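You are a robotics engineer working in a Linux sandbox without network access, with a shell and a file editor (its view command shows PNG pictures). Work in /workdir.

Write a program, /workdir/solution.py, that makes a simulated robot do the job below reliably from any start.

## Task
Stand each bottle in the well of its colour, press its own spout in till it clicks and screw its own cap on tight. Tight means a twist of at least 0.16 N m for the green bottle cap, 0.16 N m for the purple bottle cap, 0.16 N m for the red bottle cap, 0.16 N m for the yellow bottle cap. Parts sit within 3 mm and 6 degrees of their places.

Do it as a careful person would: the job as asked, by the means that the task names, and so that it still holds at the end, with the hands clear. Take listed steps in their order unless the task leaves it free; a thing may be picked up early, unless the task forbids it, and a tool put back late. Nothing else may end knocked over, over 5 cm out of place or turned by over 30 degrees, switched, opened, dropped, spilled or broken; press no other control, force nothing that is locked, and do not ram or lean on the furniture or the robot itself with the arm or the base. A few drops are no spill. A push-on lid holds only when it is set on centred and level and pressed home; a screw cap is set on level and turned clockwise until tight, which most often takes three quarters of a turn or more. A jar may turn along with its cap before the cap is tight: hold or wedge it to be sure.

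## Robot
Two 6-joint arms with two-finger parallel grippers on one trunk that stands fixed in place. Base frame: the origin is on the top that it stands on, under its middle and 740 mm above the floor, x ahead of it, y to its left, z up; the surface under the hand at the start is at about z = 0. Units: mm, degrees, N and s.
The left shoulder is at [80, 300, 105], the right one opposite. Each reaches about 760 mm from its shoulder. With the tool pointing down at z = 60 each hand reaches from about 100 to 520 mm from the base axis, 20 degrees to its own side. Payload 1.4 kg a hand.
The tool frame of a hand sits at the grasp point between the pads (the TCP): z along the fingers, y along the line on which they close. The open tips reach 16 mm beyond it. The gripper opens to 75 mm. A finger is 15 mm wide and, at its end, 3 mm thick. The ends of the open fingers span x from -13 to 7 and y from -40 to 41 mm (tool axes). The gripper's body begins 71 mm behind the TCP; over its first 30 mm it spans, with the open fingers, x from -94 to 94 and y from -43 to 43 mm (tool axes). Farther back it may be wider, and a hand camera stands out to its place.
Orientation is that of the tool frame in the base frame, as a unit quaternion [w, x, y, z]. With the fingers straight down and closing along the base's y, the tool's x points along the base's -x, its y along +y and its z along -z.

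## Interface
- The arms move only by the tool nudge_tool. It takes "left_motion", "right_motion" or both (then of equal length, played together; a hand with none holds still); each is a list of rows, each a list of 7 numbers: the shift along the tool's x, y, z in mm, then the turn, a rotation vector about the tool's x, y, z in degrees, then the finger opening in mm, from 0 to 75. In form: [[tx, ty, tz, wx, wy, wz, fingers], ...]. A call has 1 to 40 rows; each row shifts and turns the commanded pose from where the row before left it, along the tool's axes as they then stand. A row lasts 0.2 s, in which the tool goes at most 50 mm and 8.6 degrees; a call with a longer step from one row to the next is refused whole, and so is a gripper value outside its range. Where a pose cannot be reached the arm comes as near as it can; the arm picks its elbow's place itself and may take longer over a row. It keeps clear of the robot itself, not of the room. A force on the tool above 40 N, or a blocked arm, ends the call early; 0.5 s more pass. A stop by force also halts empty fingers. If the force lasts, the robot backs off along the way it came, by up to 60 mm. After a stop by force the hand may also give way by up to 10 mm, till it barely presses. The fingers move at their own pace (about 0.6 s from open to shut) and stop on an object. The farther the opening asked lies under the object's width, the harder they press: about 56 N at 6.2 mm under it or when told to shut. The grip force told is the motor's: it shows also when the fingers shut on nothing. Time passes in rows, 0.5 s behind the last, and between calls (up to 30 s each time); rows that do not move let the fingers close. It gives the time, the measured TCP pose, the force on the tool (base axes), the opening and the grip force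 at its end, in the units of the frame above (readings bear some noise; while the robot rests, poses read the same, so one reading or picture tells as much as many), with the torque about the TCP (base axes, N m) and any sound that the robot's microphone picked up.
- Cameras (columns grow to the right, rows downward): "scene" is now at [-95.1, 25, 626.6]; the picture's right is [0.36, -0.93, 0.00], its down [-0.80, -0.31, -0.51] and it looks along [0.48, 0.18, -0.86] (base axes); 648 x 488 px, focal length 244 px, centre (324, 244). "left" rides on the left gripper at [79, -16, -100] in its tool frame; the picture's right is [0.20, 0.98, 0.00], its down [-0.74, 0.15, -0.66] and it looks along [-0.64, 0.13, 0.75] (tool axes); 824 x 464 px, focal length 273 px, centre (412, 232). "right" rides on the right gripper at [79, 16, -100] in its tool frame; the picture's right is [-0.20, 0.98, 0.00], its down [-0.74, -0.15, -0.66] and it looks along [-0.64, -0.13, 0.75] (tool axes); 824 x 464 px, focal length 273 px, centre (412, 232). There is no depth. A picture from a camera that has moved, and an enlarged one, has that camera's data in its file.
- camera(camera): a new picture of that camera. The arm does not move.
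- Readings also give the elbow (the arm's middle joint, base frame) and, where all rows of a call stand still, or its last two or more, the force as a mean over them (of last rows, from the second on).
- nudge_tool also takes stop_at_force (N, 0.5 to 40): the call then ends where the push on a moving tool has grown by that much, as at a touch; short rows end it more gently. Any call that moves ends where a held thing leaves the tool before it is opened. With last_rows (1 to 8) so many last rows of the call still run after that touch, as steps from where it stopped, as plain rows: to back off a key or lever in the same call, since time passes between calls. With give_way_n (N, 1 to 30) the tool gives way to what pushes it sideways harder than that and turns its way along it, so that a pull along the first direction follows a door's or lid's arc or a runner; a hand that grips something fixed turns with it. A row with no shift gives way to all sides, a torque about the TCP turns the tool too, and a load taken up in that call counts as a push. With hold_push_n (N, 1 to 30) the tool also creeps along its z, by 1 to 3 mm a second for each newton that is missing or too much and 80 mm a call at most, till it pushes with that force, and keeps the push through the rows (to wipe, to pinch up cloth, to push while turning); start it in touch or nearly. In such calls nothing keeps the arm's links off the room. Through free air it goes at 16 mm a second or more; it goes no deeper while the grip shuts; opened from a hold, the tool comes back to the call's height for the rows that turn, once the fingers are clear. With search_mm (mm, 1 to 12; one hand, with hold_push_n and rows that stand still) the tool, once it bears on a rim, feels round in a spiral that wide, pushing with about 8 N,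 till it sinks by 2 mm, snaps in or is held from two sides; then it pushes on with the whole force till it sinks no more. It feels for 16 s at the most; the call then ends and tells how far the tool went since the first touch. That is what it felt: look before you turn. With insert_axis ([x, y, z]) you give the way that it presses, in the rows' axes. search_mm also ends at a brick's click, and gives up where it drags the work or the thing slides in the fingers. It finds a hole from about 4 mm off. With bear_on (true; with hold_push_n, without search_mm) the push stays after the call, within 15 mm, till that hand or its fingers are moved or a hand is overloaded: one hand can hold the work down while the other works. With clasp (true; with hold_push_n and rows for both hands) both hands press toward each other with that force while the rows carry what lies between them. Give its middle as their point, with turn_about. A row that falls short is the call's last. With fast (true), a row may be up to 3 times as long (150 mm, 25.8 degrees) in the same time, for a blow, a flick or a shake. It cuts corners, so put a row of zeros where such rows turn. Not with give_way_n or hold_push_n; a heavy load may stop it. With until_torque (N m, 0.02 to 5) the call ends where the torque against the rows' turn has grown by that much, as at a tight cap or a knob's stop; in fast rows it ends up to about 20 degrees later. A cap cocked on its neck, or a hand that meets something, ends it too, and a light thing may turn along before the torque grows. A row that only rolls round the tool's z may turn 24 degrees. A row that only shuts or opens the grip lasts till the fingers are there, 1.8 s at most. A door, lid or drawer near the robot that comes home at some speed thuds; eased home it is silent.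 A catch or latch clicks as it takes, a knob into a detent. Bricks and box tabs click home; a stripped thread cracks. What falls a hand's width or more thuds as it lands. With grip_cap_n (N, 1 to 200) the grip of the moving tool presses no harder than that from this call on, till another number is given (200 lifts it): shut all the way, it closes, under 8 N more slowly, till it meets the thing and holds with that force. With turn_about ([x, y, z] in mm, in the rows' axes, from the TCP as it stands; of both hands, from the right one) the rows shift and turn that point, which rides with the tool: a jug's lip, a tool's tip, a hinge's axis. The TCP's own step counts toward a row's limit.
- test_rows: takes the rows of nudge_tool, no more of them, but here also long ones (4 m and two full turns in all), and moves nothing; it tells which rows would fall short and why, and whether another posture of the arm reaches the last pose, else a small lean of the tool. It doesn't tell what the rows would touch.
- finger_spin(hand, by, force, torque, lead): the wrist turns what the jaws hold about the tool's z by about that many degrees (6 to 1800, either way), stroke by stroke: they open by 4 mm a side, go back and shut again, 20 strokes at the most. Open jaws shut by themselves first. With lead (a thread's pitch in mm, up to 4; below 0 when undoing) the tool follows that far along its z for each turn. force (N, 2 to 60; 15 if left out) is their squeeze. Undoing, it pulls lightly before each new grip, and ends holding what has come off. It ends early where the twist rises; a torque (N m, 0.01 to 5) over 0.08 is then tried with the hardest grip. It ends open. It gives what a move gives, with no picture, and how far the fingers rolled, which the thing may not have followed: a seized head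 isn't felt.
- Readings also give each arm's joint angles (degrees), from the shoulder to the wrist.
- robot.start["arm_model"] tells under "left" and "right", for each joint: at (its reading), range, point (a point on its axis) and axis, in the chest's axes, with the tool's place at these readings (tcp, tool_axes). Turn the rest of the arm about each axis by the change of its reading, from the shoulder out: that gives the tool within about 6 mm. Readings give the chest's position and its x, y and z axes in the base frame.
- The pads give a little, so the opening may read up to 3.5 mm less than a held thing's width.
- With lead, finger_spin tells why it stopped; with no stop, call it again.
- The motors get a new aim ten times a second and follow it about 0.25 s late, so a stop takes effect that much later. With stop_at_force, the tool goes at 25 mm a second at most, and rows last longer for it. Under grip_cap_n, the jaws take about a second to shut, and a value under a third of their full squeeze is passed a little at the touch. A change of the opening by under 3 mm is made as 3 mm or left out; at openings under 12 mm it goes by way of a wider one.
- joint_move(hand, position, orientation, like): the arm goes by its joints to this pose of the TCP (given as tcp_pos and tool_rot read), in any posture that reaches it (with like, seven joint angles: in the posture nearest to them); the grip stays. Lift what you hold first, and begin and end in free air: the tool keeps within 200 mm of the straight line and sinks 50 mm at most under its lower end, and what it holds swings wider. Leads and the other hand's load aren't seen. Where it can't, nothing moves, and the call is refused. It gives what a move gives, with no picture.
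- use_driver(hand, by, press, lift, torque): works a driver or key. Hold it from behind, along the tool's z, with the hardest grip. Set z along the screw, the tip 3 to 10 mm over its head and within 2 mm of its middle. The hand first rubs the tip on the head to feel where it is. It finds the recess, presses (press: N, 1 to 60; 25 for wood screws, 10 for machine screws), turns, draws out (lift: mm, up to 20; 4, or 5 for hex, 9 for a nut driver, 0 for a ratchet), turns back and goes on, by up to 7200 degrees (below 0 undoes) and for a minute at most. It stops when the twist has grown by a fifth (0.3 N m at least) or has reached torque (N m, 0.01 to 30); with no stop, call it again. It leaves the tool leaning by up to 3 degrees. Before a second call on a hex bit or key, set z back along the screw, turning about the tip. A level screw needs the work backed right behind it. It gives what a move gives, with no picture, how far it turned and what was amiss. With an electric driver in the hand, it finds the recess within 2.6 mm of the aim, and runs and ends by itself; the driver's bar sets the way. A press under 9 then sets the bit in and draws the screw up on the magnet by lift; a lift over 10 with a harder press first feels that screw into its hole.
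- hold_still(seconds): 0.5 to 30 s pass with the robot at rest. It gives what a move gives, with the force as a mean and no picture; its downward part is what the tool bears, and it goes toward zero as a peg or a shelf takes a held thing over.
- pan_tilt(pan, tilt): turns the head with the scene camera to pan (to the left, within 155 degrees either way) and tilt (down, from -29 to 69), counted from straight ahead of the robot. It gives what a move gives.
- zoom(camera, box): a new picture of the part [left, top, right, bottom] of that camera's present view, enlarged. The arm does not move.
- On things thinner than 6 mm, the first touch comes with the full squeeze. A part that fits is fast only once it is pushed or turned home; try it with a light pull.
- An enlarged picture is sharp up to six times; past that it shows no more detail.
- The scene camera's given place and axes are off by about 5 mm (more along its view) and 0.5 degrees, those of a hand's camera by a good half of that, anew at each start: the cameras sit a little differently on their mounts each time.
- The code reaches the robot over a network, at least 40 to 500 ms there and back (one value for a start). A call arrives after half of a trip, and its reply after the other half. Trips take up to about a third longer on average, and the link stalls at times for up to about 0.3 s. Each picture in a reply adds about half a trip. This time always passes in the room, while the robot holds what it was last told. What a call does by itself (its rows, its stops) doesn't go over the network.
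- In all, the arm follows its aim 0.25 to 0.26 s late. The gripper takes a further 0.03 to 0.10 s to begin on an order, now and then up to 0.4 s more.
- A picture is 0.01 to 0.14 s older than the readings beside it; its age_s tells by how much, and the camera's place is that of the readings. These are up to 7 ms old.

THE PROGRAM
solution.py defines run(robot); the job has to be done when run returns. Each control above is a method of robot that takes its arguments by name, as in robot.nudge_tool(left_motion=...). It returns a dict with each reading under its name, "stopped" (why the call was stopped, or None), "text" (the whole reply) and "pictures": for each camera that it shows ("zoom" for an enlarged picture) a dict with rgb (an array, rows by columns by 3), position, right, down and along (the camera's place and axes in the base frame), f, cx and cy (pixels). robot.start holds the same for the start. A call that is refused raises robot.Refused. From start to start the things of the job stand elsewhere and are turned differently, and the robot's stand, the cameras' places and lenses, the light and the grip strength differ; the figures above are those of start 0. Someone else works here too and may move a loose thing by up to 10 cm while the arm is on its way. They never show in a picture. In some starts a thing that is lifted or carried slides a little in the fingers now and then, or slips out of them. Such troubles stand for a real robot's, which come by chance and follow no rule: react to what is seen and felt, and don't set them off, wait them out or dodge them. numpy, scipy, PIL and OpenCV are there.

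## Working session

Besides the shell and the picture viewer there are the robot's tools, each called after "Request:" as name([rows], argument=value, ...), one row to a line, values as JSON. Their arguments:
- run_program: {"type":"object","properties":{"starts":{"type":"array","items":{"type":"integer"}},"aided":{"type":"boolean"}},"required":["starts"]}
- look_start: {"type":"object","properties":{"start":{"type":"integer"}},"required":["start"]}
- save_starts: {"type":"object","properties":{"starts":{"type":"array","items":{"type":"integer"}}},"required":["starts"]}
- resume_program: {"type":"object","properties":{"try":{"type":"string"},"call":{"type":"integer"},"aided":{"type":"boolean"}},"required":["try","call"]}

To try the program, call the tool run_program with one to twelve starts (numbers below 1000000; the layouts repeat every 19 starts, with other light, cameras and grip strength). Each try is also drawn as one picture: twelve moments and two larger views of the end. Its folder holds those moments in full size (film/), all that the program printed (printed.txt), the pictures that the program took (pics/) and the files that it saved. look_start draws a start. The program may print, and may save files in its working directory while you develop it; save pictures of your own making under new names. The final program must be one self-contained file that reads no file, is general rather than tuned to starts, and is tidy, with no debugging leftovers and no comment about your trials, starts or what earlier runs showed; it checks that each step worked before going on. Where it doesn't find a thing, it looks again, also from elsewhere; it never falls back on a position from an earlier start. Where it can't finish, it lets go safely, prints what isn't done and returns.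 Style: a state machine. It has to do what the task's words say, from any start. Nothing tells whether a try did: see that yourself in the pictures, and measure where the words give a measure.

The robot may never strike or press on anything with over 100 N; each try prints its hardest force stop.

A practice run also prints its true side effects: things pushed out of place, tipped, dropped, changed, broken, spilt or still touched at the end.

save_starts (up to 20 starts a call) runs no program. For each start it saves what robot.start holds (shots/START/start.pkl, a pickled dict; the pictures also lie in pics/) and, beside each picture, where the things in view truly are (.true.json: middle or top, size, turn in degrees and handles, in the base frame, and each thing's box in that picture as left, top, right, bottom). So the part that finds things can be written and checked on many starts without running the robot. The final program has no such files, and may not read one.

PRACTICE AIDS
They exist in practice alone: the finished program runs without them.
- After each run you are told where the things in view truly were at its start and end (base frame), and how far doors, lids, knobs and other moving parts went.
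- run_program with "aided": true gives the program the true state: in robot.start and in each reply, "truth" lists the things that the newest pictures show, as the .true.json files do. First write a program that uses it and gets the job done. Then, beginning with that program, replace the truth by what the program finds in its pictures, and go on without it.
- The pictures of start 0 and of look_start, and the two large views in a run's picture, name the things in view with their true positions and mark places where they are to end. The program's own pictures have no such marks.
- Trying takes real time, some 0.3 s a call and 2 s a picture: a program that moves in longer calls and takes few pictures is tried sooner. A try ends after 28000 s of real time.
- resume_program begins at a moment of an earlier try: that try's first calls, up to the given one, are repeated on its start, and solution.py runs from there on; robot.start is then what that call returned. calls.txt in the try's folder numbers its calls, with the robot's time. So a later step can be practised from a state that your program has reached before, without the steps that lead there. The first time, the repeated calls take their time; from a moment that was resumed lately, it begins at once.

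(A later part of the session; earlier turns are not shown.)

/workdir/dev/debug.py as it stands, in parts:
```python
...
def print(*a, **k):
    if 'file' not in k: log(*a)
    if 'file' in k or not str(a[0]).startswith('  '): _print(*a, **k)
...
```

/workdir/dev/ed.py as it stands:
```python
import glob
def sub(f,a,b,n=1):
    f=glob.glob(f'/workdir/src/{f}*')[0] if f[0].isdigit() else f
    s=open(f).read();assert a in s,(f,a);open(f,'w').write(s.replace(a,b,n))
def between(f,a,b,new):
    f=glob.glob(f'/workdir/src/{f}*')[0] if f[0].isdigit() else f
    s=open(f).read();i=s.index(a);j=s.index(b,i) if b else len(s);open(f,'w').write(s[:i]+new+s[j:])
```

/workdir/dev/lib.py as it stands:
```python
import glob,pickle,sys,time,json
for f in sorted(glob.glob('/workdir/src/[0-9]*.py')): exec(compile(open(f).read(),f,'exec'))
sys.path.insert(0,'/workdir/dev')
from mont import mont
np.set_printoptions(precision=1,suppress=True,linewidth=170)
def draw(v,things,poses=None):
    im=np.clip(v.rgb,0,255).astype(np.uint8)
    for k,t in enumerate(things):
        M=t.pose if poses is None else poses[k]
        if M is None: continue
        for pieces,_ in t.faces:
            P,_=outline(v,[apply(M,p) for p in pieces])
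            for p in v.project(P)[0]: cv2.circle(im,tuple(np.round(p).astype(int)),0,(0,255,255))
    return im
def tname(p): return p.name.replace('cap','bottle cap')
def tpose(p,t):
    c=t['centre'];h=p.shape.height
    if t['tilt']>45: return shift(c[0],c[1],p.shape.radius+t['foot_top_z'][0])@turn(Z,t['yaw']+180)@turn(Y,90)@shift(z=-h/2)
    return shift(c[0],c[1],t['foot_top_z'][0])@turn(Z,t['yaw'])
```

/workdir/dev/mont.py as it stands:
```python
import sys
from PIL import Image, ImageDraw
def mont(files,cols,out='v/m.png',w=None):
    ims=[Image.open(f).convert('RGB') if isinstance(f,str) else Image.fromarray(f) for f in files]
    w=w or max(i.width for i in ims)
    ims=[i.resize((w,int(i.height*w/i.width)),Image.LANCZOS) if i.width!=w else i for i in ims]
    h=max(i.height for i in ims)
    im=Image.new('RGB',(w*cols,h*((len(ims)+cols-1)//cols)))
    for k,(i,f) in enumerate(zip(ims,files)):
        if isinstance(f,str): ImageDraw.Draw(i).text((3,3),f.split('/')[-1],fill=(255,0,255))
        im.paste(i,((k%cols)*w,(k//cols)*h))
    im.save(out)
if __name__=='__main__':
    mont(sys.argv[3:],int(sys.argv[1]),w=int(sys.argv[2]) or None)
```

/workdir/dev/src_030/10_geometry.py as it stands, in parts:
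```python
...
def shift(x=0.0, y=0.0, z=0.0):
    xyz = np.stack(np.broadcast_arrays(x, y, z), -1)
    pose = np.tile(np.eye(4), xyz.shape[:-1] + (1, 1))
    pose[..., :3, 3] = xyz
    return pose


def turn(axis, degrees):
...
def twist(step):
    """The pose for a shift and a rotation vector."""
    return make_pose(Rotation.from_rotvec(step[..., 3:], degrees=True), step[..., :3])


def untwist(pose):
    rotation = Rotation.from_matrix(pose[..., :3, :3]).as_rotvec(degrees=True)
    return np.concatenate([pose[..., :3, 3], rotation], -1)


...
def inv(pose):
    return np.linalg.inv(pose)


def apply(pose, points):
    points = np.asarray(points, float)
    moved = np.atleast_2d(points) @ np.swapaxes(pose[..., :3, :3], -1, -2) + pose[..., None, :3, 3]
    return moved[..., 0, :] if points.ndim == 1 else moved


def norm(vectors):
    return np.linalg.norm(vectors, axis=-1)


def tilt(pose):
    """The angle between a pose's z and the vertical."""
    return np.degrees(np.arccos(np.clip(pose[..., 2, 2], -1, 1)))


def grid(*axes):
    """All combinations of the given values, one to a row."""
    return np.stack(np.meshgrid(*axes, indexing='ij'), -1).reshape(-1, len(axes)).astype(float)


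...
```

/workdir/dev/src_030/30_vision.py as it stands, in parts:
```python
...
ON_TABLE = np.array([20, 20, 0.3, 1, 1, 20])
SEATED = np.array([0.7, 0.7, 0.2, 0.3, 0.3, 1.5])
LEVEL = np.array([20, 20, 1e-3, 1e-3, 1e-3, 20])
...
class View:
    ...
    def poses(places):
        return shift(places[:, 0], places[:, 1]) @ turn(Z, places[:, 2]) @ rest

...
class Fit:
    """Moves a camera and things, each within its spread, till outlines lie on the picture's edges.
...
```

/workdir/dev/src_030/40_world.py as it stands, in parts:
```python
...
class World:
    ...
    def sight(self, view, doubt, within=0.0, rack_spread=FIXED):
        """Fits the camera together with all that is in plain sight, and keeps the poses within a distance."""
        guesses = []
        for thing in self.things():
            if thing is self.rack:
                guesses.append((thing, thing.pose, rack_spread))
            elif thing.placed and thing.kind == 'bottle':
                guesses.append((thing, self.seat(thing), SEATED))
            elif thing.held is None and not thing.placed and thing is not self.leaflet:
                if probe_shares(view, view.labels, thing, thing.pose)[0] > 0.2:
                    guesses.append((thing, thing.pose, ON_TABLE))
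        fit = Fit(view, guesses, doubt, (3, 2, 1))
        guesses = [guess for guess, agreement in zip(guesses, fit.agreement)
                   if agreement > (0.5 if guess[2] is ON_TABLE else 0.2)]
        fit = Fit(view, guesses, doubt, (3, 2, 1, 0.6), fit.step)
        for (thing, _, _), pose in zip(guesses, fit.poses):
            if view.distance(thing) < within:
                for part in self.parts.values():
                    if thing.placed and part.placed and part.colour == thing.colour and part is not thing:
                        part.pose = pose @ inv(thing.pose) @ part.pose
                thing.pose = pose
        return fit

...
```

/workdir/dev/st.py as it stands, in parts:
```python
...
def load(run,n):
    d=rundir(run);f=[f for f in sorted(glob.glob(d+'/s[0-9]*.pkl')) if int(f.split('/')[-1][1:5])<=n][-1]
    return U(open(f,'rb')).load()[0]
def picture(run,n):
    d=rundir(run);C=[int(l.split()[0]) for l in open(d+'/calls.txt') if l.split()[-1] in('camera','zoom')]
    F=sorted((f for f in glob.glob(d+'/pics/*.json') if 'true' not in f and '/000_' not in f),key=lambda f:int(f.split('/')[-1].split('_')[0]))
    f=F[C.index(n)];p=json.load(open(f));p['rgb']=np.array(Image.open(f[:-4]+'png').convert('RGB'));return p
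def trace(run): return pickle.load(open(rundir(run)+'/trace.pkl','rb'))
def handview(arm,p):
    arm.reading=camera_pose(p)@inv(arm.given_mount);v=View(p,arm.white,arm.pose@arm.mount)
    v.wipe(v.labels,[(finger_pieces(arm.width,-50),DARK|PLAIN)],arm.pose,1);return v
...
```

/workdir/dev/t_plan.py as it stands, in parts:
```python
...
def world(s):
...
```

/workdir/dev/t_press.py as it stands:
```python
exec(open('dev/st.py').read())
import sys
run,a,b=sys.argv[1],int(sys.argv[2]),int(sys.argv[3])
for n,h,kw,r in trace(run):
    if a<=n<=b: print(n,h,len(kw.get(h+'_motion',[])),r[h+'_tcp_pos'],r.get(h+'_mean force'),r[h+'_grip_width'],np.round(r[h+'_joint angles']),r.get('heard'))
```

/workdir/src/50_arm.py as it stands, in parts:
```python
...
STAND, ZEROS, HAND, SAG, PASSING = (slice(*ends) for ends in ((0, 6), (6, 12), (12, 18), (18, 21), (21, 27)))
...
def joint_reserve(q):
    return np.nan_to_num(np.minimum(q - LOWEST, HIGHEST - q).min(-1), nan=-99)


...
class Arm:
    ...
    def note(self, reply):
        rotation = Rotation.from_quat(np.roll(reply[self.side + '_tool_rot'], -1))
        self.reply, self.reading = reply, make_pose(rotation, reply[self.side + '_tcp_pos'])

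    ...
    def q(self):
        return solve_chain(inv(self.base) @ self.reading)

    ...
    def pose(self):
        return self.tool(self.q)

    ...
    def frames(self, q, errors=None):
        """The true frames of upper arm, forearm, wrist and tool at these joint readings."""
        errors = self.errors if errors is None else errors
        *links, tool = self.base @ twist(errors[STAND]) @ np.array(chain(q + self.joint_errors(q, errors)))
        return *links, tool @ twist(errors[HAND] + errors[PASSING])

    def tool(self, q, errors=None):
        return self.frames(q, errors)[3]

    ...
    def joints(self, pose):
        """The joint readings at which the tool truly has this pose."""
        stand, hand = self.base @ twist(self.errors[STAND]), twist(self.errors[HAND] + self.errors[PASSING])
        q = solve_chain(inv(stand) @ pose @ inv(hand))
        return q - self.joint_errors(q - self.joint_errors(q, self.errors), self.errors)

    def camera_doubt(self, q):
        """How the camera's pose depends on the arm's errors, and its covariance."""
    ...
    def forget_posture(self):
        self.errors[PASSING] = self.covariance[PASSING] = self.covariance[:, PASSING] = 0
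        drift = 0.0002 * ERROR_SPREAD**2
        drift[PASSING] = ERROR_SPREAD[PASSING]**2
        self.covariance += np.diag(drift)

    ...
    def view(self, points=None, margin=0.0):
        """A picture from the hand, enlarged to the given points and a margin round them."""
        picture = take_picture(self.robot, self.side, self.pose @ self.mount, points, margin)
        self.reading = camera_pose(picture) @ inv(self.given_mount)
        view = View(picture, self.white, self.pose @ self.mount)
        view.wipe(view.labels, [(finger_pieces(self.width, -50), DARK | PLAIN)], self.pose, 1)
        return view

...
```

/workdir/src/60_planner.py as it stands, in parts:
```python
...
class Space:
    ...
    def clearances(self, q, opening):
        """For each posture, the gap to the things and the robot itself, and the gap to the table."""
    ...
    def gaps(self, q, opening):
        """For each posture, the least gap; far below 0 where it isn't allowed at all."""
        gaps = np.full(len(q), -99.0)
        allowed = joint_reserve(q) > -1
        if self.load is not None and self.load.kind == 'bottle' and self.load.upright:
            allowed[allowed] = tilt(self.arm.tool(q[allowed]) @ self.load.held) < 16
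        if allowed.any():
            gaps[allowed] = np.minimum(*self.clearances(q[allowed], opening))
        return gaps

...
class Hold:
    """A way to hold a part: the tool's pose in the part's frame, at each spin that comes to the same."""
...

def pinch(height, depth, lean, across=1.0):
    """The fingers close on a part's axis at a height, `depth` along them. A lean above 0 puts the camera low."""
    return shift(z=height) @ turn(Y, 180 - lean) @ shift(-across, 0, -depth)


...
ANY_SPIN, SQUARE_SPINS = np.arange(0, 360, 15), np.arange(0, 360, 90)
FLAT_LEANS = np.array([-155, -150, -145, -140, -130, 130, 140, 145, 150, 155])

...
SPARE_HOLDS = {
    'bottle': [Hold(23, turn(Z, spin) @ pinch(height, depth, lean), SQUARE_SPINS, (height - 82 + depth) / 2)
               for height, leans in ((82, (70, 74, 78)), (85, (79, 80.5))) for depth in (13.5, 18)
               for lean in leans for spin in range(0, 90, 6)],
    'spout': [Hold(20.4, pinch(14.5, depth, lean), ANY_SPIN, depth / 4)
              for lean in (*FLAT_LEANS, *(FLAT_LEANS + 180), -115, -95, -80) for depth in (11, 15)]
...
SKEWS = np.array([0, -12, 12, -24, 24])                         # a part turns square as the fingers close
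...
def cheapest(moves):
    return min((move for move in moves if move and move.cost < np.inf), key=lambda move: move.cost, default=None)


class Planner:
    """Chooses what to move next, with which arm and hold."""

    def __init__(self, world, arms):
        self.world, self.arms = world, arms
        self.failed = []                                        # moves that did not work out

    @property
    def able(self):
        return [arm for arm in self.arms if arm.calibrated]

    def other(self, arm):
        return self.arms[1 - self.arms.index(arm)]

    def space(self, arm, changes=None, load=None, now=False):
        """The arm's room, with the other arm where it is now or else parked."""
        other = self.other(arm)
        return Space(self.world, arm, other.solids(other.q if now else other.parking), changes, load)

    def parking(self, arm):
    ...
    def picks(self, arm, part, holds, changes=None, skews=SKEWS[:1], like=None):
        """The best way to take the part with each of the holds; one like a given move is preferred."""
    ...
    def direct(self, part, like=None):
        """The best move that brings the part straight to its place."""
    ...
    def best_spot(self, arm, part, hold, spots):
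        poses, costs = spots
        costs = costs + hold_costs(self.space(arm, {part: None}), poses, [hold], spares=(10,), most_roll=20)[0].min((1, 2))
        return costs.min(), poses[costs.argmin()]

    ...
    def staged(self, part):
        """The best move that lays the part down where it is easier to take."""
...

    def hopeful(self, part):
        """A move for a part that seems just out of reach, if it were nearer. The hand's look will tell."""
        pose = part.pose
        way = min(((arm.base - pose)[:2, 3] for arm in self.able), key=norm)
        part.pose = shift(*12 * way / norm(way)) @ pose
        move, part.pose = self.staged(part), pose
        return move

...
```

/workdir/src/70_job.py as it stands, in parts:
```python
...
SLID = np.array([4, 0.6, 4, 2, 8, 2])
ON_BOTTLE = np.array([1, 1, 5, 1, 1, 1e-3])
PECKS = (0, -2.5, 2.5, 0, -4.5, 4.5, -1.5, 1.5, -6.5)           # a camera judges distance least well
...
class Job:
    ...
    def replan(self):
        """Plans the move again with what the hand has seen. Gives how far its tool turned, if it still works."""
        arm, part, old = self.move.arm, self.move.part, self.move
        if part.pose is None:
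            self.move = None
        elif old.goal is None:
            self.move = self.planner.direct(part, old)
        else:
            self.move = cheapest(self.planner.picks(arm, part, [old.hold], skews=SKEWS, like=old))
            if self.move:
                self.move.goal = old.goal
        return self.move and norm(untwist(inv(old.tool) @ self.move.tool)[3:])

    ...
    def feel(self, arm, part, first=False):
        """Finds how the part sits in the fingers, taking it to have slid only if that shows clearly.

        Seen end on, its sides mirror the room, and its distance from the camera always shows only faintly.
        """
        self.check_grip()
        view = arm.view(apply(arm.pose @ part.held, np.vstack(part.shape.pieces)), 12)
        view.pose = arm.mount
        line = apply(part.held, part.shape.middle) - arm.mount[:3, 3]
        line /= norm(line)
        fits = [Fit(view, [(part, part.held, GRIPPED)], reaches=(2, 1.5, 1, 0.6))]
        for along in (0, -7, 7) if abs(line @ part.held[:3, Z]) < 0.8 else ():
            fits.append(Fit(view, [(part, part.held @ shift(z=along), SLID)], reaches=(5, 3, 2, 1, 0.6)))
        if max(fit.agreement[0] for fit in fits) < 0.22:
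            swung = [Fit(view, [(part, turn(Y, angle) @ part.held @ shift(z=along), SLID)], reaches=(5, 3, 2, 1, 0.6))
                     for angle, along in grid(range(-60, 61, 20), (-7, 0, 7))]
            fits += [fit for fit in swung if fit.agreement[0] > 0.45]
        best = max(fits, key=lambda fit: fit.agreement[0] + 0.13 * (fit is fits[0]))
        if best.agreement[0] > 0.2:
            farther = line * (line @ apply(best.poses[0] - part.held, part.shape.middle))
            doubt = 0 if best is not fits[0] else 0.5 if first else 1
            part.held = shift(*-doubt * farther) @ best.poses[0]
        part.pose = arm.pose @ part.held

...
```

Request:
run_program(starts=[42,61,80,99])

```text
start 42: the program ran to its end; ended at 818 s after 433 calls; force stops 0; side effects: none; picture: runs/031_start42/film.png
truly, at the start (base frame, mm): green bottle middle [294.0, 461.0, 44.0], turned 31.0 degrees; purple bottle middle [659.0, 442.0, 44.0], turned -116.0 degrees; red bottle middle [363.0, 351.0, 44.0], turned 180.0 degrees; green spout middle [297.0, 141.0, 11.0], turned -116.0 degrees; green bottle cap middle [560.0, 96.0, 16.0], turned 51.0 degrees; purple spout middle [324.0, -50.0, 11.0], turned -56.0 degrees; purple bottle cap middle [264.0, 241.0, 16.0], turned 139.0 degrees; red spout middle [492.0, 9.0, 11.0], turned -106.0 degrees; red bottle cap middle [359.0, 249.0, 16.0], turned 14.0 degrees; yellow spout middle [509.0, 365.0, 11.0], turned -144.0 degrees; yellow bottle cap middle [237.0, -170.0, 16.0], turned -142.0 degrees; spout board middle [175.0, 23.0, 8.0], turned -135.0 degrees; bottle leaflet middle [675.0, -52.0, 133.0], turned -141.0 degrees
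truly, at the end (base frame, mm): green bottle middle [528.0, 261.0, 52.0], turned -44.0 degrees; purple bottle middle [477.0, 210.0, 52.0], turned -135.0 degrees; red bottle middle [426.0, 160.0, 52.0], turned 136.0 degrees; yellow bottle middle [815.0, 484.0, 44.0], turned 65.0 degrees; green spout middle [528.0, 261.0, 102.0], turned -155.0 degrees; green bottle cap middle [560.0, 96.0, 16.0], turned 51.0 degrees; purple spout middle [477.0, 210.0, 102.0], turned -134.0 degrees; purple bottle cap middle [264.0, 241.0, 16.0], turned 139.0 degrees; red spout middle [426.0, 160.0, 104.0], turned -177.0 degrees; red bottle cap middle [359.0, 249.0, 16.0], turned 14.0 degrees; yellow spout middle [509.0, 365.0, 11.0], turned -144.0 degrees; yellow bottle cap middle [237.0, -170.0, 16.0], turned -142.0 degrees; spout board middle [175.0, 23.0, 8.0], turned -135.0 degrees; bottle leaflet middle [675.0, -52.0, 133.0], turned -141.0 degrees
grasp: the fingers closed to 0.0 mm on the yellow bottle
calls 433 done gb pb rb gs ps

start 61: the program ran to its end; ended at 860 s after 433 calls; force stops 0; side effects: none; picture: runs/031_start61/film.png
truly, at the start (base frame, mm): green bottle middle [294.0, 461.0, 44.0], turned 31.0 degrees; purple bottle middle [659.0, 442.0, 44.0], turned -116.0 degrees; red bottle middle [363.0, 351.0, 44.0], turned 180.0 degrees; green spout middle [297.0, 141.0, 11.0], turned -116.0 degrees; green bottle cap middle [560.0, 96.0, 16.0], turned 51.0 degrees; purple spout middle [324.0, -50.0, 11.0], turned -56.0 degrees; purple bottle cap middle [264.0, 241.0, 16.0], turned 139.0 degrees; red spout middle [492.0, 9.0, 11.0], turned -106.0 degrees; red bottle cap middle [359.0, 249.0, 16.0], turned 14.0 degrees; yellow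 spout middle [509.0, 365.0, 11.0], turned -144.0 degrees; yellow bottle cap middle [237.0, -170.0, 16.0], turned -142.0 degrees; spout board middle [175.0, 23.0, 8.0], turned -135.0 degrees; bottle leaflet middle [675.0, -52.0, 133.0], turned -141.0 degrees
truly, at the end (base frame, mm): green bottle middle [528.0, 262.0, 52.0], turned -45.0 degrees; purple bottle middle [476.0, 211.0, 52.0], turned -135.0 degrees; red bottle middle [425.0, 159.0, 52.0], turned 135.0 degrees; yellow bottle middle [812.0, 481.0, 44.0], turned 74.0 degrees; green spout middle [528.0, 262.0, 102.0], turned -150.0 degrees; green bottle cap middle [560.0, 96.0, 16.0], turned 51.0 degrees; purple spout middle [476.0, 211.0, 102.0], turned -136.0 degrees; purple bottle cap middle [264.0, 241.0, 16.0], turned 139.0 degrees; red spout middle [426.0, 160.0, 104.0], turned 169.0 degrees; red bottle cap middle [359.0, 249.0, 16.0], turned 14.0 degrees; yellow spout middle [509.0, 365.0, 11.0], turned -144.0 degrees; yellow bottle cap middle [237.0, -170.0, 16.0], turned -142.0 degrees; spout board middle [175.0, 23.0, 8.0], turned -135.0 degrees; bottle leaflet middle [675.0, -52.0, 133.0], turned -141.0 degrees
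calls 433 done gb pb rb gs ps

start 80: the program ran to its end; ended at 886 s after 421 calls; force stops 0; side effects: none; picture: runs/031_start80/film.png
truly, at the start (base frame, mm): green bottle middle [294.0, 461.0, 44.0], turned 31.0 degrees; purple bottle middle [659.0, 442.0, 44.0], turned -116.0 degrees; red bottle middle [363.0, 351.0, 44.0], turned 180.0 degrees; green spout middle [297.0, 141.0, 11.0], turned -116.0 degrees; green bottle cap middle [560.0, 96.0, 16.0], turned 51.0 degrees; purple spout middle [324.0, -50.0, 11.0], turned -56.0 degrees; purple bottle cap middle [264.0, 241.0, 16.0], turned 139.0 degrees; red spout middle [492.0, 9.0, 11.0], turned -106.0 degrees; red bottle cap middle [359.0, 249.0, 16.0], turned 14.0 degrees; yellow spout middle [509.0, 365.0, 11.0], turned -144.0 degrees; yellow bottle cap middle [237.0, -170.0, 16.0], turned -142.0 degrees; spout board middle [175.0, 23.0, 8.0], turned -135.0 degrees; bottle leaflet middle [675.0, -52.0, 133.0], turned -141.0 degrees
truly, at the end (base frame, mm): green bottle middle [528.0, 262.0, 52.0], turned -45.0 degrees; purple bottle middle [477.0, 210.0, 52.0], turned -135.0 degrees; red bottle middle [426.0, 160.0, 52.0], turned 135.0 degrees; yellow bottle middle [812.0, 481.0, 44.0], turned 74.0 degrees; green spout middle [528.0, 262.0, 102.0], turned 146.0 degrees; green bottle cap middle [560.0, 96.0, 16.0], turned 51.0 degrees; purple spout middle [477.0, 210.0, 102.0], turned -135.0 degrees; purple bottle cap middle [264.0, 241.0, 16.0], turned 139.0 degrees; red spout middle [426.0, 160.0, 102.0], turned 171.0 degrees; red bottle cap middle [359.0, 249.0, 16.0], turned 14.0 degrees; yellow spout middle [509.0, 365.0, 11.0], turned -144.0 degrees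; yellow bottle cap middle [237.0, -170.0, 16.0], turned -142.0 degrees; spout board middle [175.0, 23.0, 8.0], turned -135.0 degrees; bottle leaflet middle [675.0, -52.0, 133.0], turned -141.0 degrees
calls 421 done gb pb rb gs ps rs

start 99: the program ran to its end; ended at 797 s after 427 calls; force stops 0; side effects: none; picture: runs/031_start99/film.png
truly, at the start (base frame, mm): green bottle middle [294.0, 461.0, 44.0], turned 31.0 degrees; purple bottle middle [659.0, 442.0, 44.0], turned -116.0 degrees; red bottle middle [363.0, 351.0, 44.0], turned 180.0 degrees; green spout middle [297.0, 141.0, 11.0], turned -116.0 degrees; green bottle cap middle [560.0, 96.0, 16.0], turned 51.0 degrees; purple spout middle [324.0, -50.0, 11.0], turned -56.0 degrees; purple bottle cap middle [264.0, 241.0, 16.0], turned 139.0 degrees; red spout middle [492.0, 9.0, 11.0], turned -106.0 degrees; red bottle cap middle [359.0, 249.0, 16.0], turned 14.0 degrees; yellow spout middle [509.0, 365.0, 11.0], turned -144.0 degrees; yellow bottle cap middle [237.0, -170.0, 16.0], turned -142.0 degrees; spout board middle [175.0, 23.0, 8.0], turned -135.0 degrees; bottle leaflet middle [675.0, -52.0, 133.0], turned -141.0 degrees
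truly, at the end (base frame, mm): green bottle middle [528.0, 262.0, 52.0], turned -45.0 degrees; purple bottle middle [477.0, 210.0, 52.0], turned -135.0 degrees; red bottle middle [426.0, 160.0, 52.0], turned 136.0 degrees; yellow bottle middle [812.0, 481.0, 44.0], turned 74.0 degrees; green spout middle [528.0, 262.0, 102.0], turned -146.0 degrees; green bottle cap middle [560.0, 96.0, 16.0], turned 51.0 degrees; purple spout middle [477.0, 210.0, 102.0], turned -136.0 degrees; purple bottle cap middle [264.0, 241.0, 16.0], turned 139.0 degrees; red spout middle [426.0, 160.0, 102.0], turned 171.0 degrees; red bottle cap middle [359.0, 249.0, 16.0], turned 14.0 degrees; yellow spout middle [509.0, 365.0, 11.0], turned -144.0 degrees; yellow bottle cap middle [237.0, -170.0, 16.0], turned -142.0 degrees; spout board middle [175.0, 23.0, 8.0], turned -135.0 degrees; bottle leaflet middle [675.0, -52.0, 133.0], turned -141.0 degrees
calls 427 done gb pb rb gs ps rs
```

```bash
cd /workdir && for s in 42 61; do grep -E "yellow bottle|STOP|==" runs/031_start$s/log.txt | awk -F'[][]' '$2>150 && $2<300' | grep -v "] fit" | cut -c1-150 | head -34; done
```

```text
[167] == choose t=0 cpu=24
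[169] == approach green spout left stage cost 7.4 w20.4 o34.4 pitch 80 t=0 cpu=31
[175] == grasp green spout left stage cost 2.0 w20.4 o34.4 pitch 79 t=0 cpu=31
[184] == carry t=0 cpu=31
[185] == lay_down t=307 cpu=33
[193] == choose t=0 cpu=33
[195] == approach yellow bottle left stage cost 20.6 w23 o39.0 pitch 9 t=0 cpu=37
[198] == choose t=0 cpu=37
[200] == approach yellow bottle left stage cost 13.1 w23 o37.0 pitch 11 t=0 cpu=42
[202] == choose t=0 cpu=42
[204] == approach yellow bottle left stage cost 20.5 w23 o37.0 pitch 9 t=0 cpu=45
[209] == grasp yellow bottle left stage cost 15.8 w23 o39.0 pitch 9 t=0 cpu=45
[224] grasp: the fingers closed to 0.0 mm on the yellow bottle
[224] == recover t=390 cpu=45
[227] == choose t=0 cpu=45
[229] == approach yellow bottle left stage cost 18.6 w23 o37.0 pitch 10 t=0 cpu=48
[232] changed yellow bottle [809.9 489.7  44.1] [821.4 493.1  43.8] dot 1.0 ev 0.00
[232] == choose t=0 cpu=49
[234] == approach yellow bottle left stage cost 22.1 w23 o37.0 pitch 10 t=0 cpu=53
[236] == choose t=0 cpu=53
[238] == approach yellow bottle left stage cost 19.2 w23 o37.0 pitch 9 t=0 cpu=57
[240] == choose t=0 cpu=57
[242] == approach yellow bottle left stage cost 18.7 w23 o37.0 pitch 11 t=0 cpu=61
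[244] == choose t=0 cpu=61
[246] == approach yellow bottle left stage cost 17.1 w23 o37.0 pitch 10 t=0 cpu=66
[248] == choose t=0 cpu=66
[250] == approach yellow bottle left stage cost 19.3 w23 o37.0 pitch 10 t=0 cpu=71
[252] == choose t=0 cpu=71
[254] == approach yellow bottle left stage cost 18.0 w23 o37.0 pitch 11 t=0 cpu=75
[256] == choose t=0 cpu=76
[258] == approach yellow bottle left stage cost 19.0 w23 o37.0 pitch 11 t=0 cpu=80
[260] == choose t=0 cpu=80
[262] == approach yellow bottle left stage cost 17.9 w23 o37.0 pitch 11 t=0 cpu=85
[264] == choose t=0 cpu=85
[166] == choose t=0 cpu=25
[168] == approach green spout left stage cost 7.2 w20.4 o34.4 pitch 70 t=0 cpu=29
[174] == choose t=0 cpu=29
[176] changed yellow bottle [823.6 485.7  43.8] [811.2 482.6  43.8] dot 1.0 ev 0.00
[176] == approach green spout left stage cost 11.5 w20.4 o34.4 pitch 70 t=0 cpu=32
[182] == grasp green spout left stage cost 5.9 w20.4 o34.4 pitch 70 t=0 cpu=33
[192] == carry t=0 cpu=33
[193] == lay_down t=342 cpu=34
[205] == choose t=0 cpu=35
[207] == approach yellow bottle left stage cost 13.5 w23 o37.0 pitch 13 t=0 cpu=38
[210] == choose t=0 cpu=39
[212] == approach yellow bottle left stage cost 14.8 w23 o37.0 pitch 9 t=0 cpu=42
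[214] == choose t=0 cpu=42
[216] == approach yellow bottle left stage cost 14.7 w23 o37.0 pitch 9 t=0 cpu=45
[218] == choose t=0 cpu=46
[220] == approach yellow bottle left stage cost 14.7 w23 o37.0 pitch 9 t=0 cpu=49
[222] == choose t=0 cpu=49
[224] == approach yellow bottle left stage cost 14.6 w23 o37.0 pitch 9 t=0 cpu=52
[226] == choose t=0 cpu=52
[228] == approach yellow bottle left stage cost 15.5 w23 o37.0 pitch 9 t=0 cpu=56
[230] == choose t=0 cpu=57
[232] == approach yellow bottle left stage cost 15.0 w23 o37.0 pitch 9 t=0 cpu=61
[234] == choose t=0 cpu=62
[236] == approach yellow bottle left stage cost 14.7 w23 o37.0 pitch 11 t=0 cpu=66
[238] == choose t=0 cpu=66
[240] == approach yellow bottle left stage cost 14.1 w23 o37.0 pitch 11 t=0 cpu=70
[242] == choose t=0 cpu=71
[244] == approach yellow bottle left stage cost 13.1 w23 o37.0 pitch 9 t=0 cpu=75
[246] == choose t=0 cpu=75
[248] == approach yellow bottle left stage cost 14.8 w23 o37.0 pitch 9 t=0 cpu=80
[250] == choose t=0 cpu=80
[252] == approach yellow bottle left stage cost 12.8 w23 o37.0 pitch 9 t=0 cpu=85
[254] == choose t=0 cpu=85
[256] == approach purple spout right  cost 4.3 w20.4 o34.4 pitch 70 t=0 cpu=86
```

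```bash
cd /workdir && awk -F'[][]' '$2>=195 && $2<=232' runs/031_start42/log.txt | cut -c1-200; python dev/t_press.py 031_start42 207 226; python dev/mont.py 2 700 $(ls runs/031_start42/d020[5-9]*.jpg runs/031_start42/d022[5-9]*.jpg runs/031_start42/d023[0-2]*.jpg | head -4)
```

```text
[195] fit [-0.   0.1  1.3 -0.   0.   0. ] [0.8 0.9 0.9] rack:0.38 board:0.62 green bottle:0.37 purple bottle:0.39 red bottle:0.30 yellow bottle:0.65 green cap:0.97 purple cap:0.95 red cap:0.94 yellow 
[195] == approach yellow bottle left stage cost 20.6 w23 o39.0 pitch 9 t=0 cpu=37
[198] fit [-0.  0.  0. -0.  0. -0.] [0.9 1.  0.6] yellow bottle:0.73
[198] == choose t=0 cpu=37
[200] fit [ 0.1  0.1  1.8 -0.1  0.1  0. ] [0.8 0.9 1. ] rack:0.38 board:0.54 green bottle:0.35 purple bottle:0.41 red bottle:0.33 yellow bottle:0.66 green cap:0.97 purple cap:0.94 red cap:0.95 yellow 
[200] == approach yellow bottle left stage cost 13.1 w23 o37.0 pitch 11 t=0 cpu=42
[202] fit [ 0.  0.  0.  0.  0. -0.] [0.9 1.  0.6] yellow bottle:0.70
[202] == choose t=0 cpu=42
[204] fit [ 0.2  0.3  1.9 -0.1  0.1  0. ] [0.8 0.9 1. ] rack:0.38 board:0.52 green bottle:0.35 purple bottle:0.41 red bottle:0.34 yellow bottle:0.65 green cap:0.97 purple cap:0.95 red cap:0.96 yellow 
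[204] == approach yellow bottle left stage cost 20.5 w23 o37.0 pitch 9 t=0 cpu=45
[206] fit [ 0.  0.  0.  0. -0. -0.] [0.9 1.  0.6] yellow bottle:0.70
[209] fit [-0.1 -0.1 -0.4 -0.   0.  -0. ] [0.9 1.1 0.6] yellow bottle:0.73
[209] == grasp yellow bottle left stage cost 15.8 w23 o39.0 pitch 9 t=0 cpu=45
[224] grasp: the fingers closed to 0.0 mm on the yellow bottle
[224] == recover t=390 cpu=45
[227] fit [-0.  -0.  -0.2 -0.   0.  -0. ] [0.9 1.1 0.6] yellow bottle:0.49
[227] == choose t=0 cpu=45
[229] fit [ 0.2  0.4  1.7 -0.   0.1 -0. ] [0.8 0.9 0.9] rack:0.39 board:0.56 green bottle:0.37 purple bottle:0.41 red bottle:0.33 yellow bottle:0.65 green cap:0.96 purple cap:0.95 red cap:0.93 yellow 
[229] changed green cap [566.1 102.5  15.7] [566.1 102.2  15.7] dot -1.0 ev 0.07
[229] == approach yellow bottle left stage cost 18.6 w23 o37.0 pitch 10 t=0 cpu=48
[232] changed yellow bottle [809.9 489.7  44.1] [821.4 493.1  43.8] dot 1.0 ev 0.00
[232] fit [-0.  -0.   0.4  0.  -0.   0. ] [1.  1.2 0.7] yellow bottle:0.58
[232] == choose t=0 cpu=49
207 left 3 [760.6, 493.7, 94.5] [0.95, 0.57, -0.02] 36.4 [-22.  77.   0.  17.  18.  72.  56.] None
208 left 13 [783.0, 468.8, 104.9] [8.16, 2.32, -0.69] 36.4 [-13.  67.   0.  40.  -6.  90.  -1.] None
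210 left 2 [781.4, 469.5, 110.6] None 36.4 [-14.  66.   0.  41.  -6.  87.  -2.] None
211 left 2 [781.0, 470.1, 112.0] None 36.4 [-14.  66.   0.  41.  -6.  87.  -2.] None
212 left 2 [780.3, 470.2, 116.5] None 36.4 [-14.  65.   0.  41.  -6.  87.  -2.] None
213 left 4 [786.2, 472.5, 108.6] None 36.4 [-14.  68.   0.  38.  -6.  87.  -2.] None
214 left 2 [786.5, 472.9, 105.6] None 36.4 [-14.  69.   0.  38.  -6.  87.  -2.] None
215 left 2 [786.5, 472.7, 104.1] None 36.4 [-14.  69.   0.  37.  -6.  87.  -2.] None
216 left 2 [786.6, 472.3, 104.2] None 36.4 [-14.  69.   0.  37.  -6.  87.  -2.] None
217 left 2 [786.4, 471.4, 99.7] None 36.4 [-14.  69.   0.  38.  -6.  87.  -2.] None
218 left 4 [793.2, 473.4, 85.9] None 36.4 [-14.  74.   0.  32.  -5.  87.  -2.] None
219 left 2 [795.6, 473.5, 80.0] None 36.4 [-14.  76.   0.  29.  -4.  87.  -2.] None
220 left 2 [796.7, 472.8, 81.7] None 36.4 [-14.  76.   0.  28.  -3.  87.  -2.] None
221 left 2 [796.0, 474.3, 79.4] None 36.4 [-14.  76.   0.  29.  -4.  87.  -2.] None
222 left 2 [796.0, 474.5, 79.0] None 36.4 [-14.  76.   0.  28.  -4.  87.  -2.] None
223 left 2 [796.2, 474.3, 79.4] None 36.4 [-14.  76.   0.  28.  -4.  87.  -2.] None
224 left 3 [796.3, 474.1, 80.2] [-1.93, -0.4, -0.05] 0.0 [-14.  76.   0.  27.  -3.  87.  -2.] None
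225 left 3 [796.4, 474.1, 80.5] [-2.37, -0.45, 0.02] 38.8 [-14.  76.   0.  27.  -3.  87.  -2.] None
226 left 6 [779.5, 470.7, 115.7] None 38.8 [-14.  65.   0.  42.  -7.  87.  -2.] None
```

View /workdir/v/m.png

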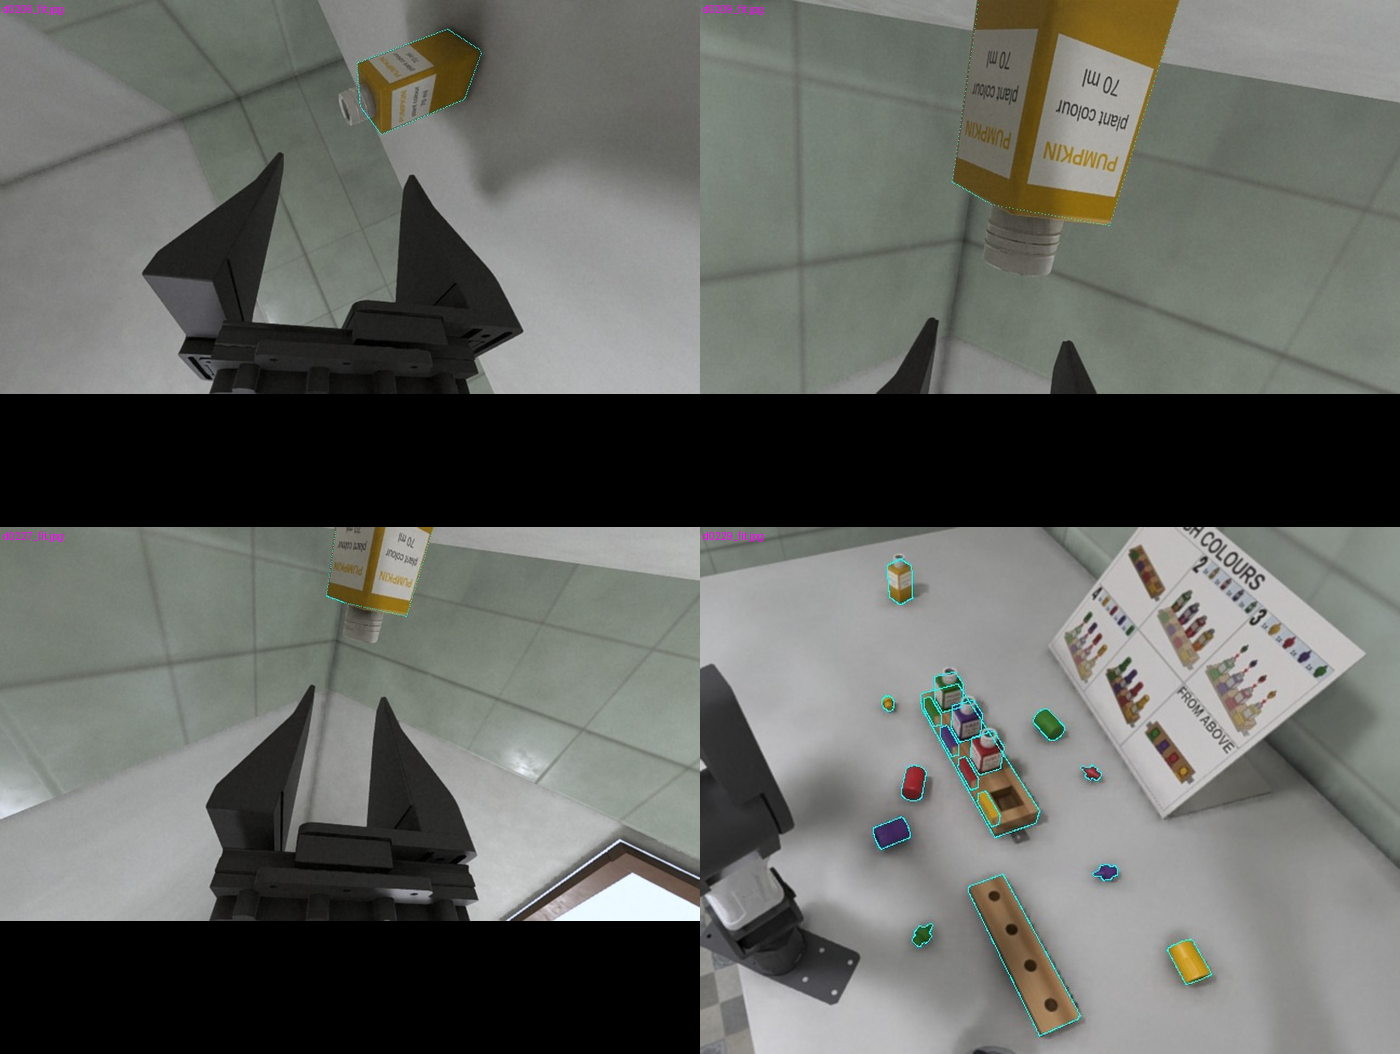

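```bash
cd /workdir && cat > dev/t_far4.py <<'EOF'
exec(open('dev/st.py').read())
j=load('031_start42',209);m=j.move;a=m.arm;p=m.part
print('hold',untwist(inv(m.tool)@p.pose)[:3],'neck in tool',apply(inv(m.tool)@p.pose,[0,0,85]),a.joints(m.tool))
print('errors',a.errors)
for n,h,kw,r in trace('031_start42'):
    if 218<=n<=224: a.note(r);print(n,'neck in tool',apply(inv(a.pose)@p.pose,[0,0,85]),a.q,np.ravel(j.planner.space(a,{p:None}).clearances(a.q[None],30)))
k=load('031_start42',227);print(p.middle,k.world.parts['bottle','yellow'].middle)
for s in(42,61,80,99):
    k=load(f'031_start{s}',260);a=k.arms[0];b=k.world.parts['bottle','yellow'];B=a.base@twist(a.errors[STAND])
    print(s,b.middle,b.seen_from,norm(apply(inv(B),b.middle)[:2]),B[:3,3],a.errors[ZEROS],a.errors[HAND],a.errors[SAG])
EOF
python dev/t_far4.py
```

```text
hold [84.4  0.3 34.2] neck in tool [ 1.  -0.3 18.1] [ 13.8  75.4 -60.7  -4.3  -2.8   1.8]
errors [-3.5  4.8 -5.9  0.1 -1.1  0.7  0.1  0.1 -0.4 -1.  -1.  -1.3 -1.4 -0.5  0.  -0.4 -0.   0.4  0.5  0.8 -0.2  0.2  0.   0.   0.   0.  -0. ]
218 neck in tool [ 4.8 -0.5 21.4] [ 13.9  73.5 -58.1  -4.9  -3.1   1.9] [40.  6.]
219 neck in tool [-0.7 -0.1 18.1] [ 13.8  75.6 -61.1  -3.9  -3.1   1.9] [40.   0.4]
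220 neck in tool [ 1.2  0.8 17.5] [ 13.8  76.  -62.1  -3.5  -3.1   1.9] [40.   1.6]
221 neck in tool [-1.2 -0.9 17.5] [ 13.9  75.8 -61.4  -4.   -3.1   1.9] [40.  -0.5]
222 neck in tool [-1.6 -1.2 17.3] [ 13.8  75.8 -61.2  -4.1  -2.5   1.8] [40.  -0.9]
223 neck in tool [-1.2 -0.9 17.2] [ 13.8  76.2 -62.2  -3.4  -2.6   1.8] [40.  -0.2]
224 neck in tool [-0.4 -0.7 17.3] [ 13.8  76.2 -62.4  -3.1  -2.6   1.8] [40.   0.6]
[810.6 488.5  44.1] [809.9 489.7  44.1]
42 [818.4 493.8  43.7] 206.4761253710742 783.7388140910502 [ 56.5 304.7  99.1] [ 0.1  0.1 -0.4 -1.1 -0.9 -1.3] [-1.4 -0.4 -0.  -0.4 -0.   0.4] [ 0.5  0.8 -0.2]
61 [814.6 484.7  44.8] 208.18145627674554 781.757088028323 [ 53.9 298.8 103.9] [ 0.1  0.4  0.2 -1.9 -0.8 -0.9] [-0.6  0.1 -0.4  0.  -0.2  0. ] [ 0.4  0.6 -0.1]
80 [809.8 477.9  44.4] 164.46377603805848 779.9593005466281 [ 48.9 300.4 105.2] [-0.   0.7  0.1 -1.9 -0.8 -1. ] [-1.1  0.1 -0.3  0.  -0.1 -0.1] [ 0.3  0.7 -0.2]
99 [817.1 474.8  44. ] 230.35487570007177 782.2497529822809 [ 54.3 295.3 105.8] [ 0.   0.7  0.1 -2.  -0.8 -0.7] [ 0.2  0.2 -0.7  0.2 -0.3 -0.1] [ 0.3  0.6 -0.1]
```

```bash
cd /workdir && cat > dev/t_far5.py <<'EOF'
exec(open('dev/st.py').read())
for n,st in((198,195),(202,200),(206,204),(209,209),(227,227),(232,229)):
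    j=load('031_start42',st);a=j.arms[0];p=j.world.parts['bottle','yellow']
    a.reply['left_grip_width']=37 if n in(209,227) else 75
    v=handview(a,picture('031_start42',n));a.forget_posture();D=a.camera_doubt(a.q)[1];out=[]
    for dx in(0,8):
        P=shift(810+dx,489+dx/4)@turn(Z,np.degrees(np.arctan2(p.pose[1,0],p.pose[0,0])))
        f=Fit(v,[(p,P,ON_TABLE)],D,(5,3,2,1,1,0.6));g=Fit(v,[(p,P,np.array([20,20,5,2,2,20]))],D,(5,3,2,1,1,0.6))
        for h in(f,g): out.append(f'{h.poses[0][:3,3]} {np.degrees(np.arctan2(h.poses[0][1,0],h.poses[0][0,0]))%90:.0f} a{h.agreement[0]:.2f}')
    print(n,v.pose[:3,3],*out)
EOF
python dev/t_far5.py
```

```text
198 [679.2 329.6 149.3] [815.5 492.6   0. ] 76 a0.72 [815.5 492.6   0.2] 76 a0.73 [815.5 492.6   0. ] 76 a0.73 [815.6 492.7   0.2] 76 a0.73
202 [637.7 420.4 128.5] [815.7 489.8  -0. ] 72 a0.70 [816.4 489.8  -0.1] 73 a0.70 [815.8 489.8  -0. ] 72 a0.70 [816.5 489.8  -0.1] 73 a0.70
206 [660.5 423.3 124. ] [814.3 489.1  -0. ] 73 a0.70 [814.3 489.1  -0.2] 73 a0.70 [814.3 489.1  -0. ] 73 a0.70 [814.3 489.1  -0.2] 73 a0.70
209 [674.5 440.7  50.6] [811.3 488.7   0. ] 81 a0.74 [812.  489.    0.4] 80 a0.75 [811.9 489.    0. ] 80 a0.73 [812.  489.1   0.4] 80 a0.75
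227 [670.4 446.1  59.7] [813.4 491.1   0. ] 78 a0.46 [815.2 492.    0.4] 75 a0.47 [814.  491.4   0. ] 76 a0.48 [816.1 492.7   0.5] 72 a0.48
232 [640.2 528.4 143.1] [822.6 493.6  -0.1] 66 a0.59 [824.3 493.4  -2.2] 66 a0.59 [822.9 493.5  -0.1] 66 a0.58 [824.  493.4  -1.9] 66 a0.60
```

```bash
cd /workdir && cat > dev/t_far6.py <<'EOF'
exec(open('dev/t_plan.py').read().split("if __name__")[0])
w,arms=world(4);pl=Planner(w,arms);a=arms[0];p=w.parts['bottle','yellow'];sp=pl.space(a,{p:None})
for roll in(0,10,-10,18,-18,25,-25,32,-32):
  for h in (85,):
    best=(0,)
    for lean in np.arange(76,96,.5):
        for yaw in range(-20,21,4):
            d=np.arange(750,810,.5)
            T=shift(60+d,300)@turn(Z,180+yaw)@shift(z=h)@turn(Y,180-lean)@turn(Z,roll)@shift(-1,0,-13)
            if T[0,0,2]<0: T=shift(60+d,300)@turn(Z,yaw)@shift(z=h)@turn(Y,180-lean)@turn(Z,roll)@shift(-1,0,-13)
            q=a.joints(T);ok=joint_reserve(q)>.5
            if ok.any() and sp.clearances(q[ok][-1:],37)[1][0]>2: best=max(best,(d[ok][-1],lean,yaw))
    print(roll,h,best)
EOF
python dev/t_far6.py
```

```text
0 85 (np.float64(772.5), np.float64(80.0), 0)
10 85 (np.float64(773.0), np.float64(80.0), -4)
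-10 85 (np.float64(776.0), np.float64(81.5), 4)
18 85 (np.float64(773.5), np.float64(80.0), -4)
-18 85 (np.float64(780.0), np.float64(83.5), 8)
25 85 (np.float64(775.5), np.float64(80.5), -4)
-25 85 (np.float64(784.5), np.float64(86.0), 8)
32 85 (np.float64(779.0), np.float64(81.5), -8)
-32 85 (np.float64(789.5), np.float64(89.5), 8)
```

```bash
cd /workdir && cat > /tmp/e.py <<'EOF'
exec(open('dev/ed.py').read())
sub('60',"""def pinch(height, depth, lean, across=1.0):
    \"\"\"The fingers close on a part's axis at a height, `depth` along them. A lean above 0 puts the camera low.\"\"\"
    return shift(z=height) @ turn(Y, 180 - lean) @ shift(-across, 0, -depth)
""","""def pinch(height, depth, lean, across=1.0, roll=0.0):
    \"\"\"The fingers close on a part's axis at a height, `depth` along them. A lean above 0 puts the camera low.\"\"\"
    return shift(z=height) @ turn(Y, 180 - lean) @ turn(Z, roll) @ shift(-across, 0, -depth)
""")
between('60',"    'bottle': [Hold(23, turn(Z, spin) @ pinch(height, depth, lean), SQUARE_SPINS, (height","    'spout': [Hold(20.4, pinch(14.5","""    'bottle': [Hold(23, turn(Z, spin) @ pinch(height, depth, lean, roll=roll), SQUARE_SPINS, cost)
               for height, lean, roll in FAR_REACHES for depth, cost in ((11, 5), (13, 6), (15, 8.5), (17, 12))
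               for spin in range(0, 90, 6)],
""")
sub('60',"""FLAT_LEANS = ""","""# Rolled to one side, the camera clears the table with the hand nearly level, which reaches farthest.
FAR_REACHES = ((82, 70, 0), (82, 77, 0), (85, 79.5, 0), (85, 83, 18), (85, 83, -18), (85, 85.5, 25), (85, 85.5, -25))
FLAT_LEANS = """)
sub('60',"spares=(10,), most_roll=20)","spares=(10,), most_roll=27)")
sub('60',"""        if self.load is not None and self.load.kind == 'bottle' and self.load.upright:
            allowed[allowed] = tilt(self.arm.tool(q[allowed]) @ self.load.held) < 16
""","""        if self.load is not None and self.load.kind == 'bottle':
            allowed[allowed] = tilt(self.arm.tool(q[allowed]) @ self.load.held) < max(16, tilt(self.load.pose) + 5)
""")
sub('20',"""
    @property
    def upright(self):
        return tilt(self.pose) < 25
""","")
sub('60',"""    def hopeful(self, part):""","""    def revised(self, old):
        \"\"\"The move planned again, for the same hand, with its part where it is now.\"\"\"
        if old.goal is None:
            return self.direct(old.part, old)
        move = cheapest(self.picks(old.arm, old.part, [old.hold], skews=SKEWS, like=old))
        if move:
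            move.goal = old.goal
        move = move or self.staged(old.part)
        return move if move and move.arm is old.arm else None

    def hopeful(self, part):""")
between('70',"        arm, part, old = self.move.arm, self.move.part, self.move\n","        return self.move and norm(untwist","""        old = self.move
        self.move = None if old.part.pose is None else self.planner.revised(old)
""")
sub('30',"SEATED = ","CUT_OFF = np.array([20, 20, 0.3, 1, 1, 0.5])                    # seen in part, its turn doesn't show well\nSEATED = ")
sub('40',"guesses.append((thing, thing.pose, ON_TABLE))","guesses.append((thing, thing.pose, ON_TABLE if view.frames(thing) else CUT_OFF))")
sub('40',"if agreement > (0.5 if guess[2] is ON_TABLE else 0.2)]","if agreement > (0.2 if guess[0].placed or guess[0] is self.rack else 0.45)]")
sub('70',"""            swung = [Fit(view, [(part, turn(Y, angle) @ part.held @ shift(z=along), SLID)], reaches=(5, 3, 2, 1, 0.6))
                     for angle, along in grid(range(-60, 61, 20), (-7, 0, 7))]
""","""            swung = [Fit(view, [(part, swing @ part.held @ shift(z=along), SLID)], reaches=(5, 3, 2, 1, 0.6))
                     for swing in SWINGS_IN_HAND for along in (0, -7, 7)]
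""")
sub('70',"ON_BOTTLE = ","SWINGS_IN_HAND = np.vstack([turn(Y, range(-60, 61, 20)), turn(Z, (-24, -12, 12, 24))])\nON_BOTTLE = ")
EOF
python /tmp/e.py; grep -n "upright" src/*.py | cut -c1-120; python dev/t_seq.py 4;  python build.py --resume 031_start61 205 --stop "all(b.done for b in job.world.of_kind('bottle')) or G['n']>290"
```

```text
src/20_things.py:22:    """The vertices of an upright prism with rounded corners; all corner, it is a cylinder."""
4 18s rbL2 gbL2 pbL3 ybL15s?129 ybR2 psR4 gsL5 rsL9!577 ysL8s ysR4 ycR3 pcL3 gcL7k rcL7
['/workdir/runs/031_start61/s0205_choose.pkl']
```

Request:
resume_program(try="031_start61", call=205)

```text
start 61: the program ran to its end; ended at 517 s after 87 calls; force stops 0; side effects: paste yellow is still touched; picture: runs/032_start61/film.png
truly, at the start (base frame, mm): green bottle middle [294.0, 461.0, 44.0], turned 31.0 degrees; purple bottle middle [659.0, 442.0, 44.0], turned -116.0 degrees; red bottle middle [363.0, 351.0, 44.0], turned 180.0 degrees; green spout middle [297.0, 141.0, 11.0], turned -116.0 degrees; green bottle cap middle [560.0, 96.0, 16.0], turned 51.0 degrees; purple spout middle [324.0, -50.0, 11.0], turned -56.0 degrees; purple bottle cap middle [264.0, 241.0, 16.0], turned 139.0 degrees; red spout middle [492.0, 9.0, 11.0], turned -106.0 degrees; red bottle cap middle [359.0, 249.0, 16.0], turned 14.0 degrees; yellow spout middle [509.0, 365.0, 11.0], turned -144.0 degrees; yellow bottle cap middle [237.0, -170.0, 16.0], turned -142.0 degrees; spout board middle [175.0, 23.0, 8.0], turned -135.0 degrees; bottle leaflet middle [675.0, -52.0, 133.0], turned -141.0 degrees
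truly, at the end (base frame, mm): green bottle middle [527.0, 262.0, 52.0], turned -45.0 degrees; purple bottle middle [477.0, 211.0, 52.0], turned -136.0 degrees; red bottle middle [426.0, 160.0, 52.0], turned 134.0 degrees; yellow bottle middle [407.0, -43.0, 70.0], turned 20.0 degrees; green spout middle [186.0, 175.0, 12.0], turned -123.0 degrees; green bottle cap middle [560.0, 96.0, 16.0], turned 51.0 degrees; purple spout middle [324.0, -50.0, 11.0], turned -56.0 degrees; purple bottle cap middle [264.0, 241.0, 16.0], turned 139.0 degrees; red spout middle [492.0, 9.0, 11.0], turned -106.0 degrees; red bottle cap middle [359.0, 249.0, 16.0], turned 14.0 degrees; yellow spout middle [509.0, 365.0, 11.0], turned -144.0 degrees; yellow bottle cap middle [237.0, -170.0, 16.0], turned -142.0 degrees; spout board middle [175.0, 23.0, 8.0], turned -135.0 degrees; bottle leaflet middle [675.0, -52.0, 133.0], turned -141.0 degrees
grasp: the fingers closed to 17.2 mm on the yellow bottle
calls 292 done gb pb rb
```

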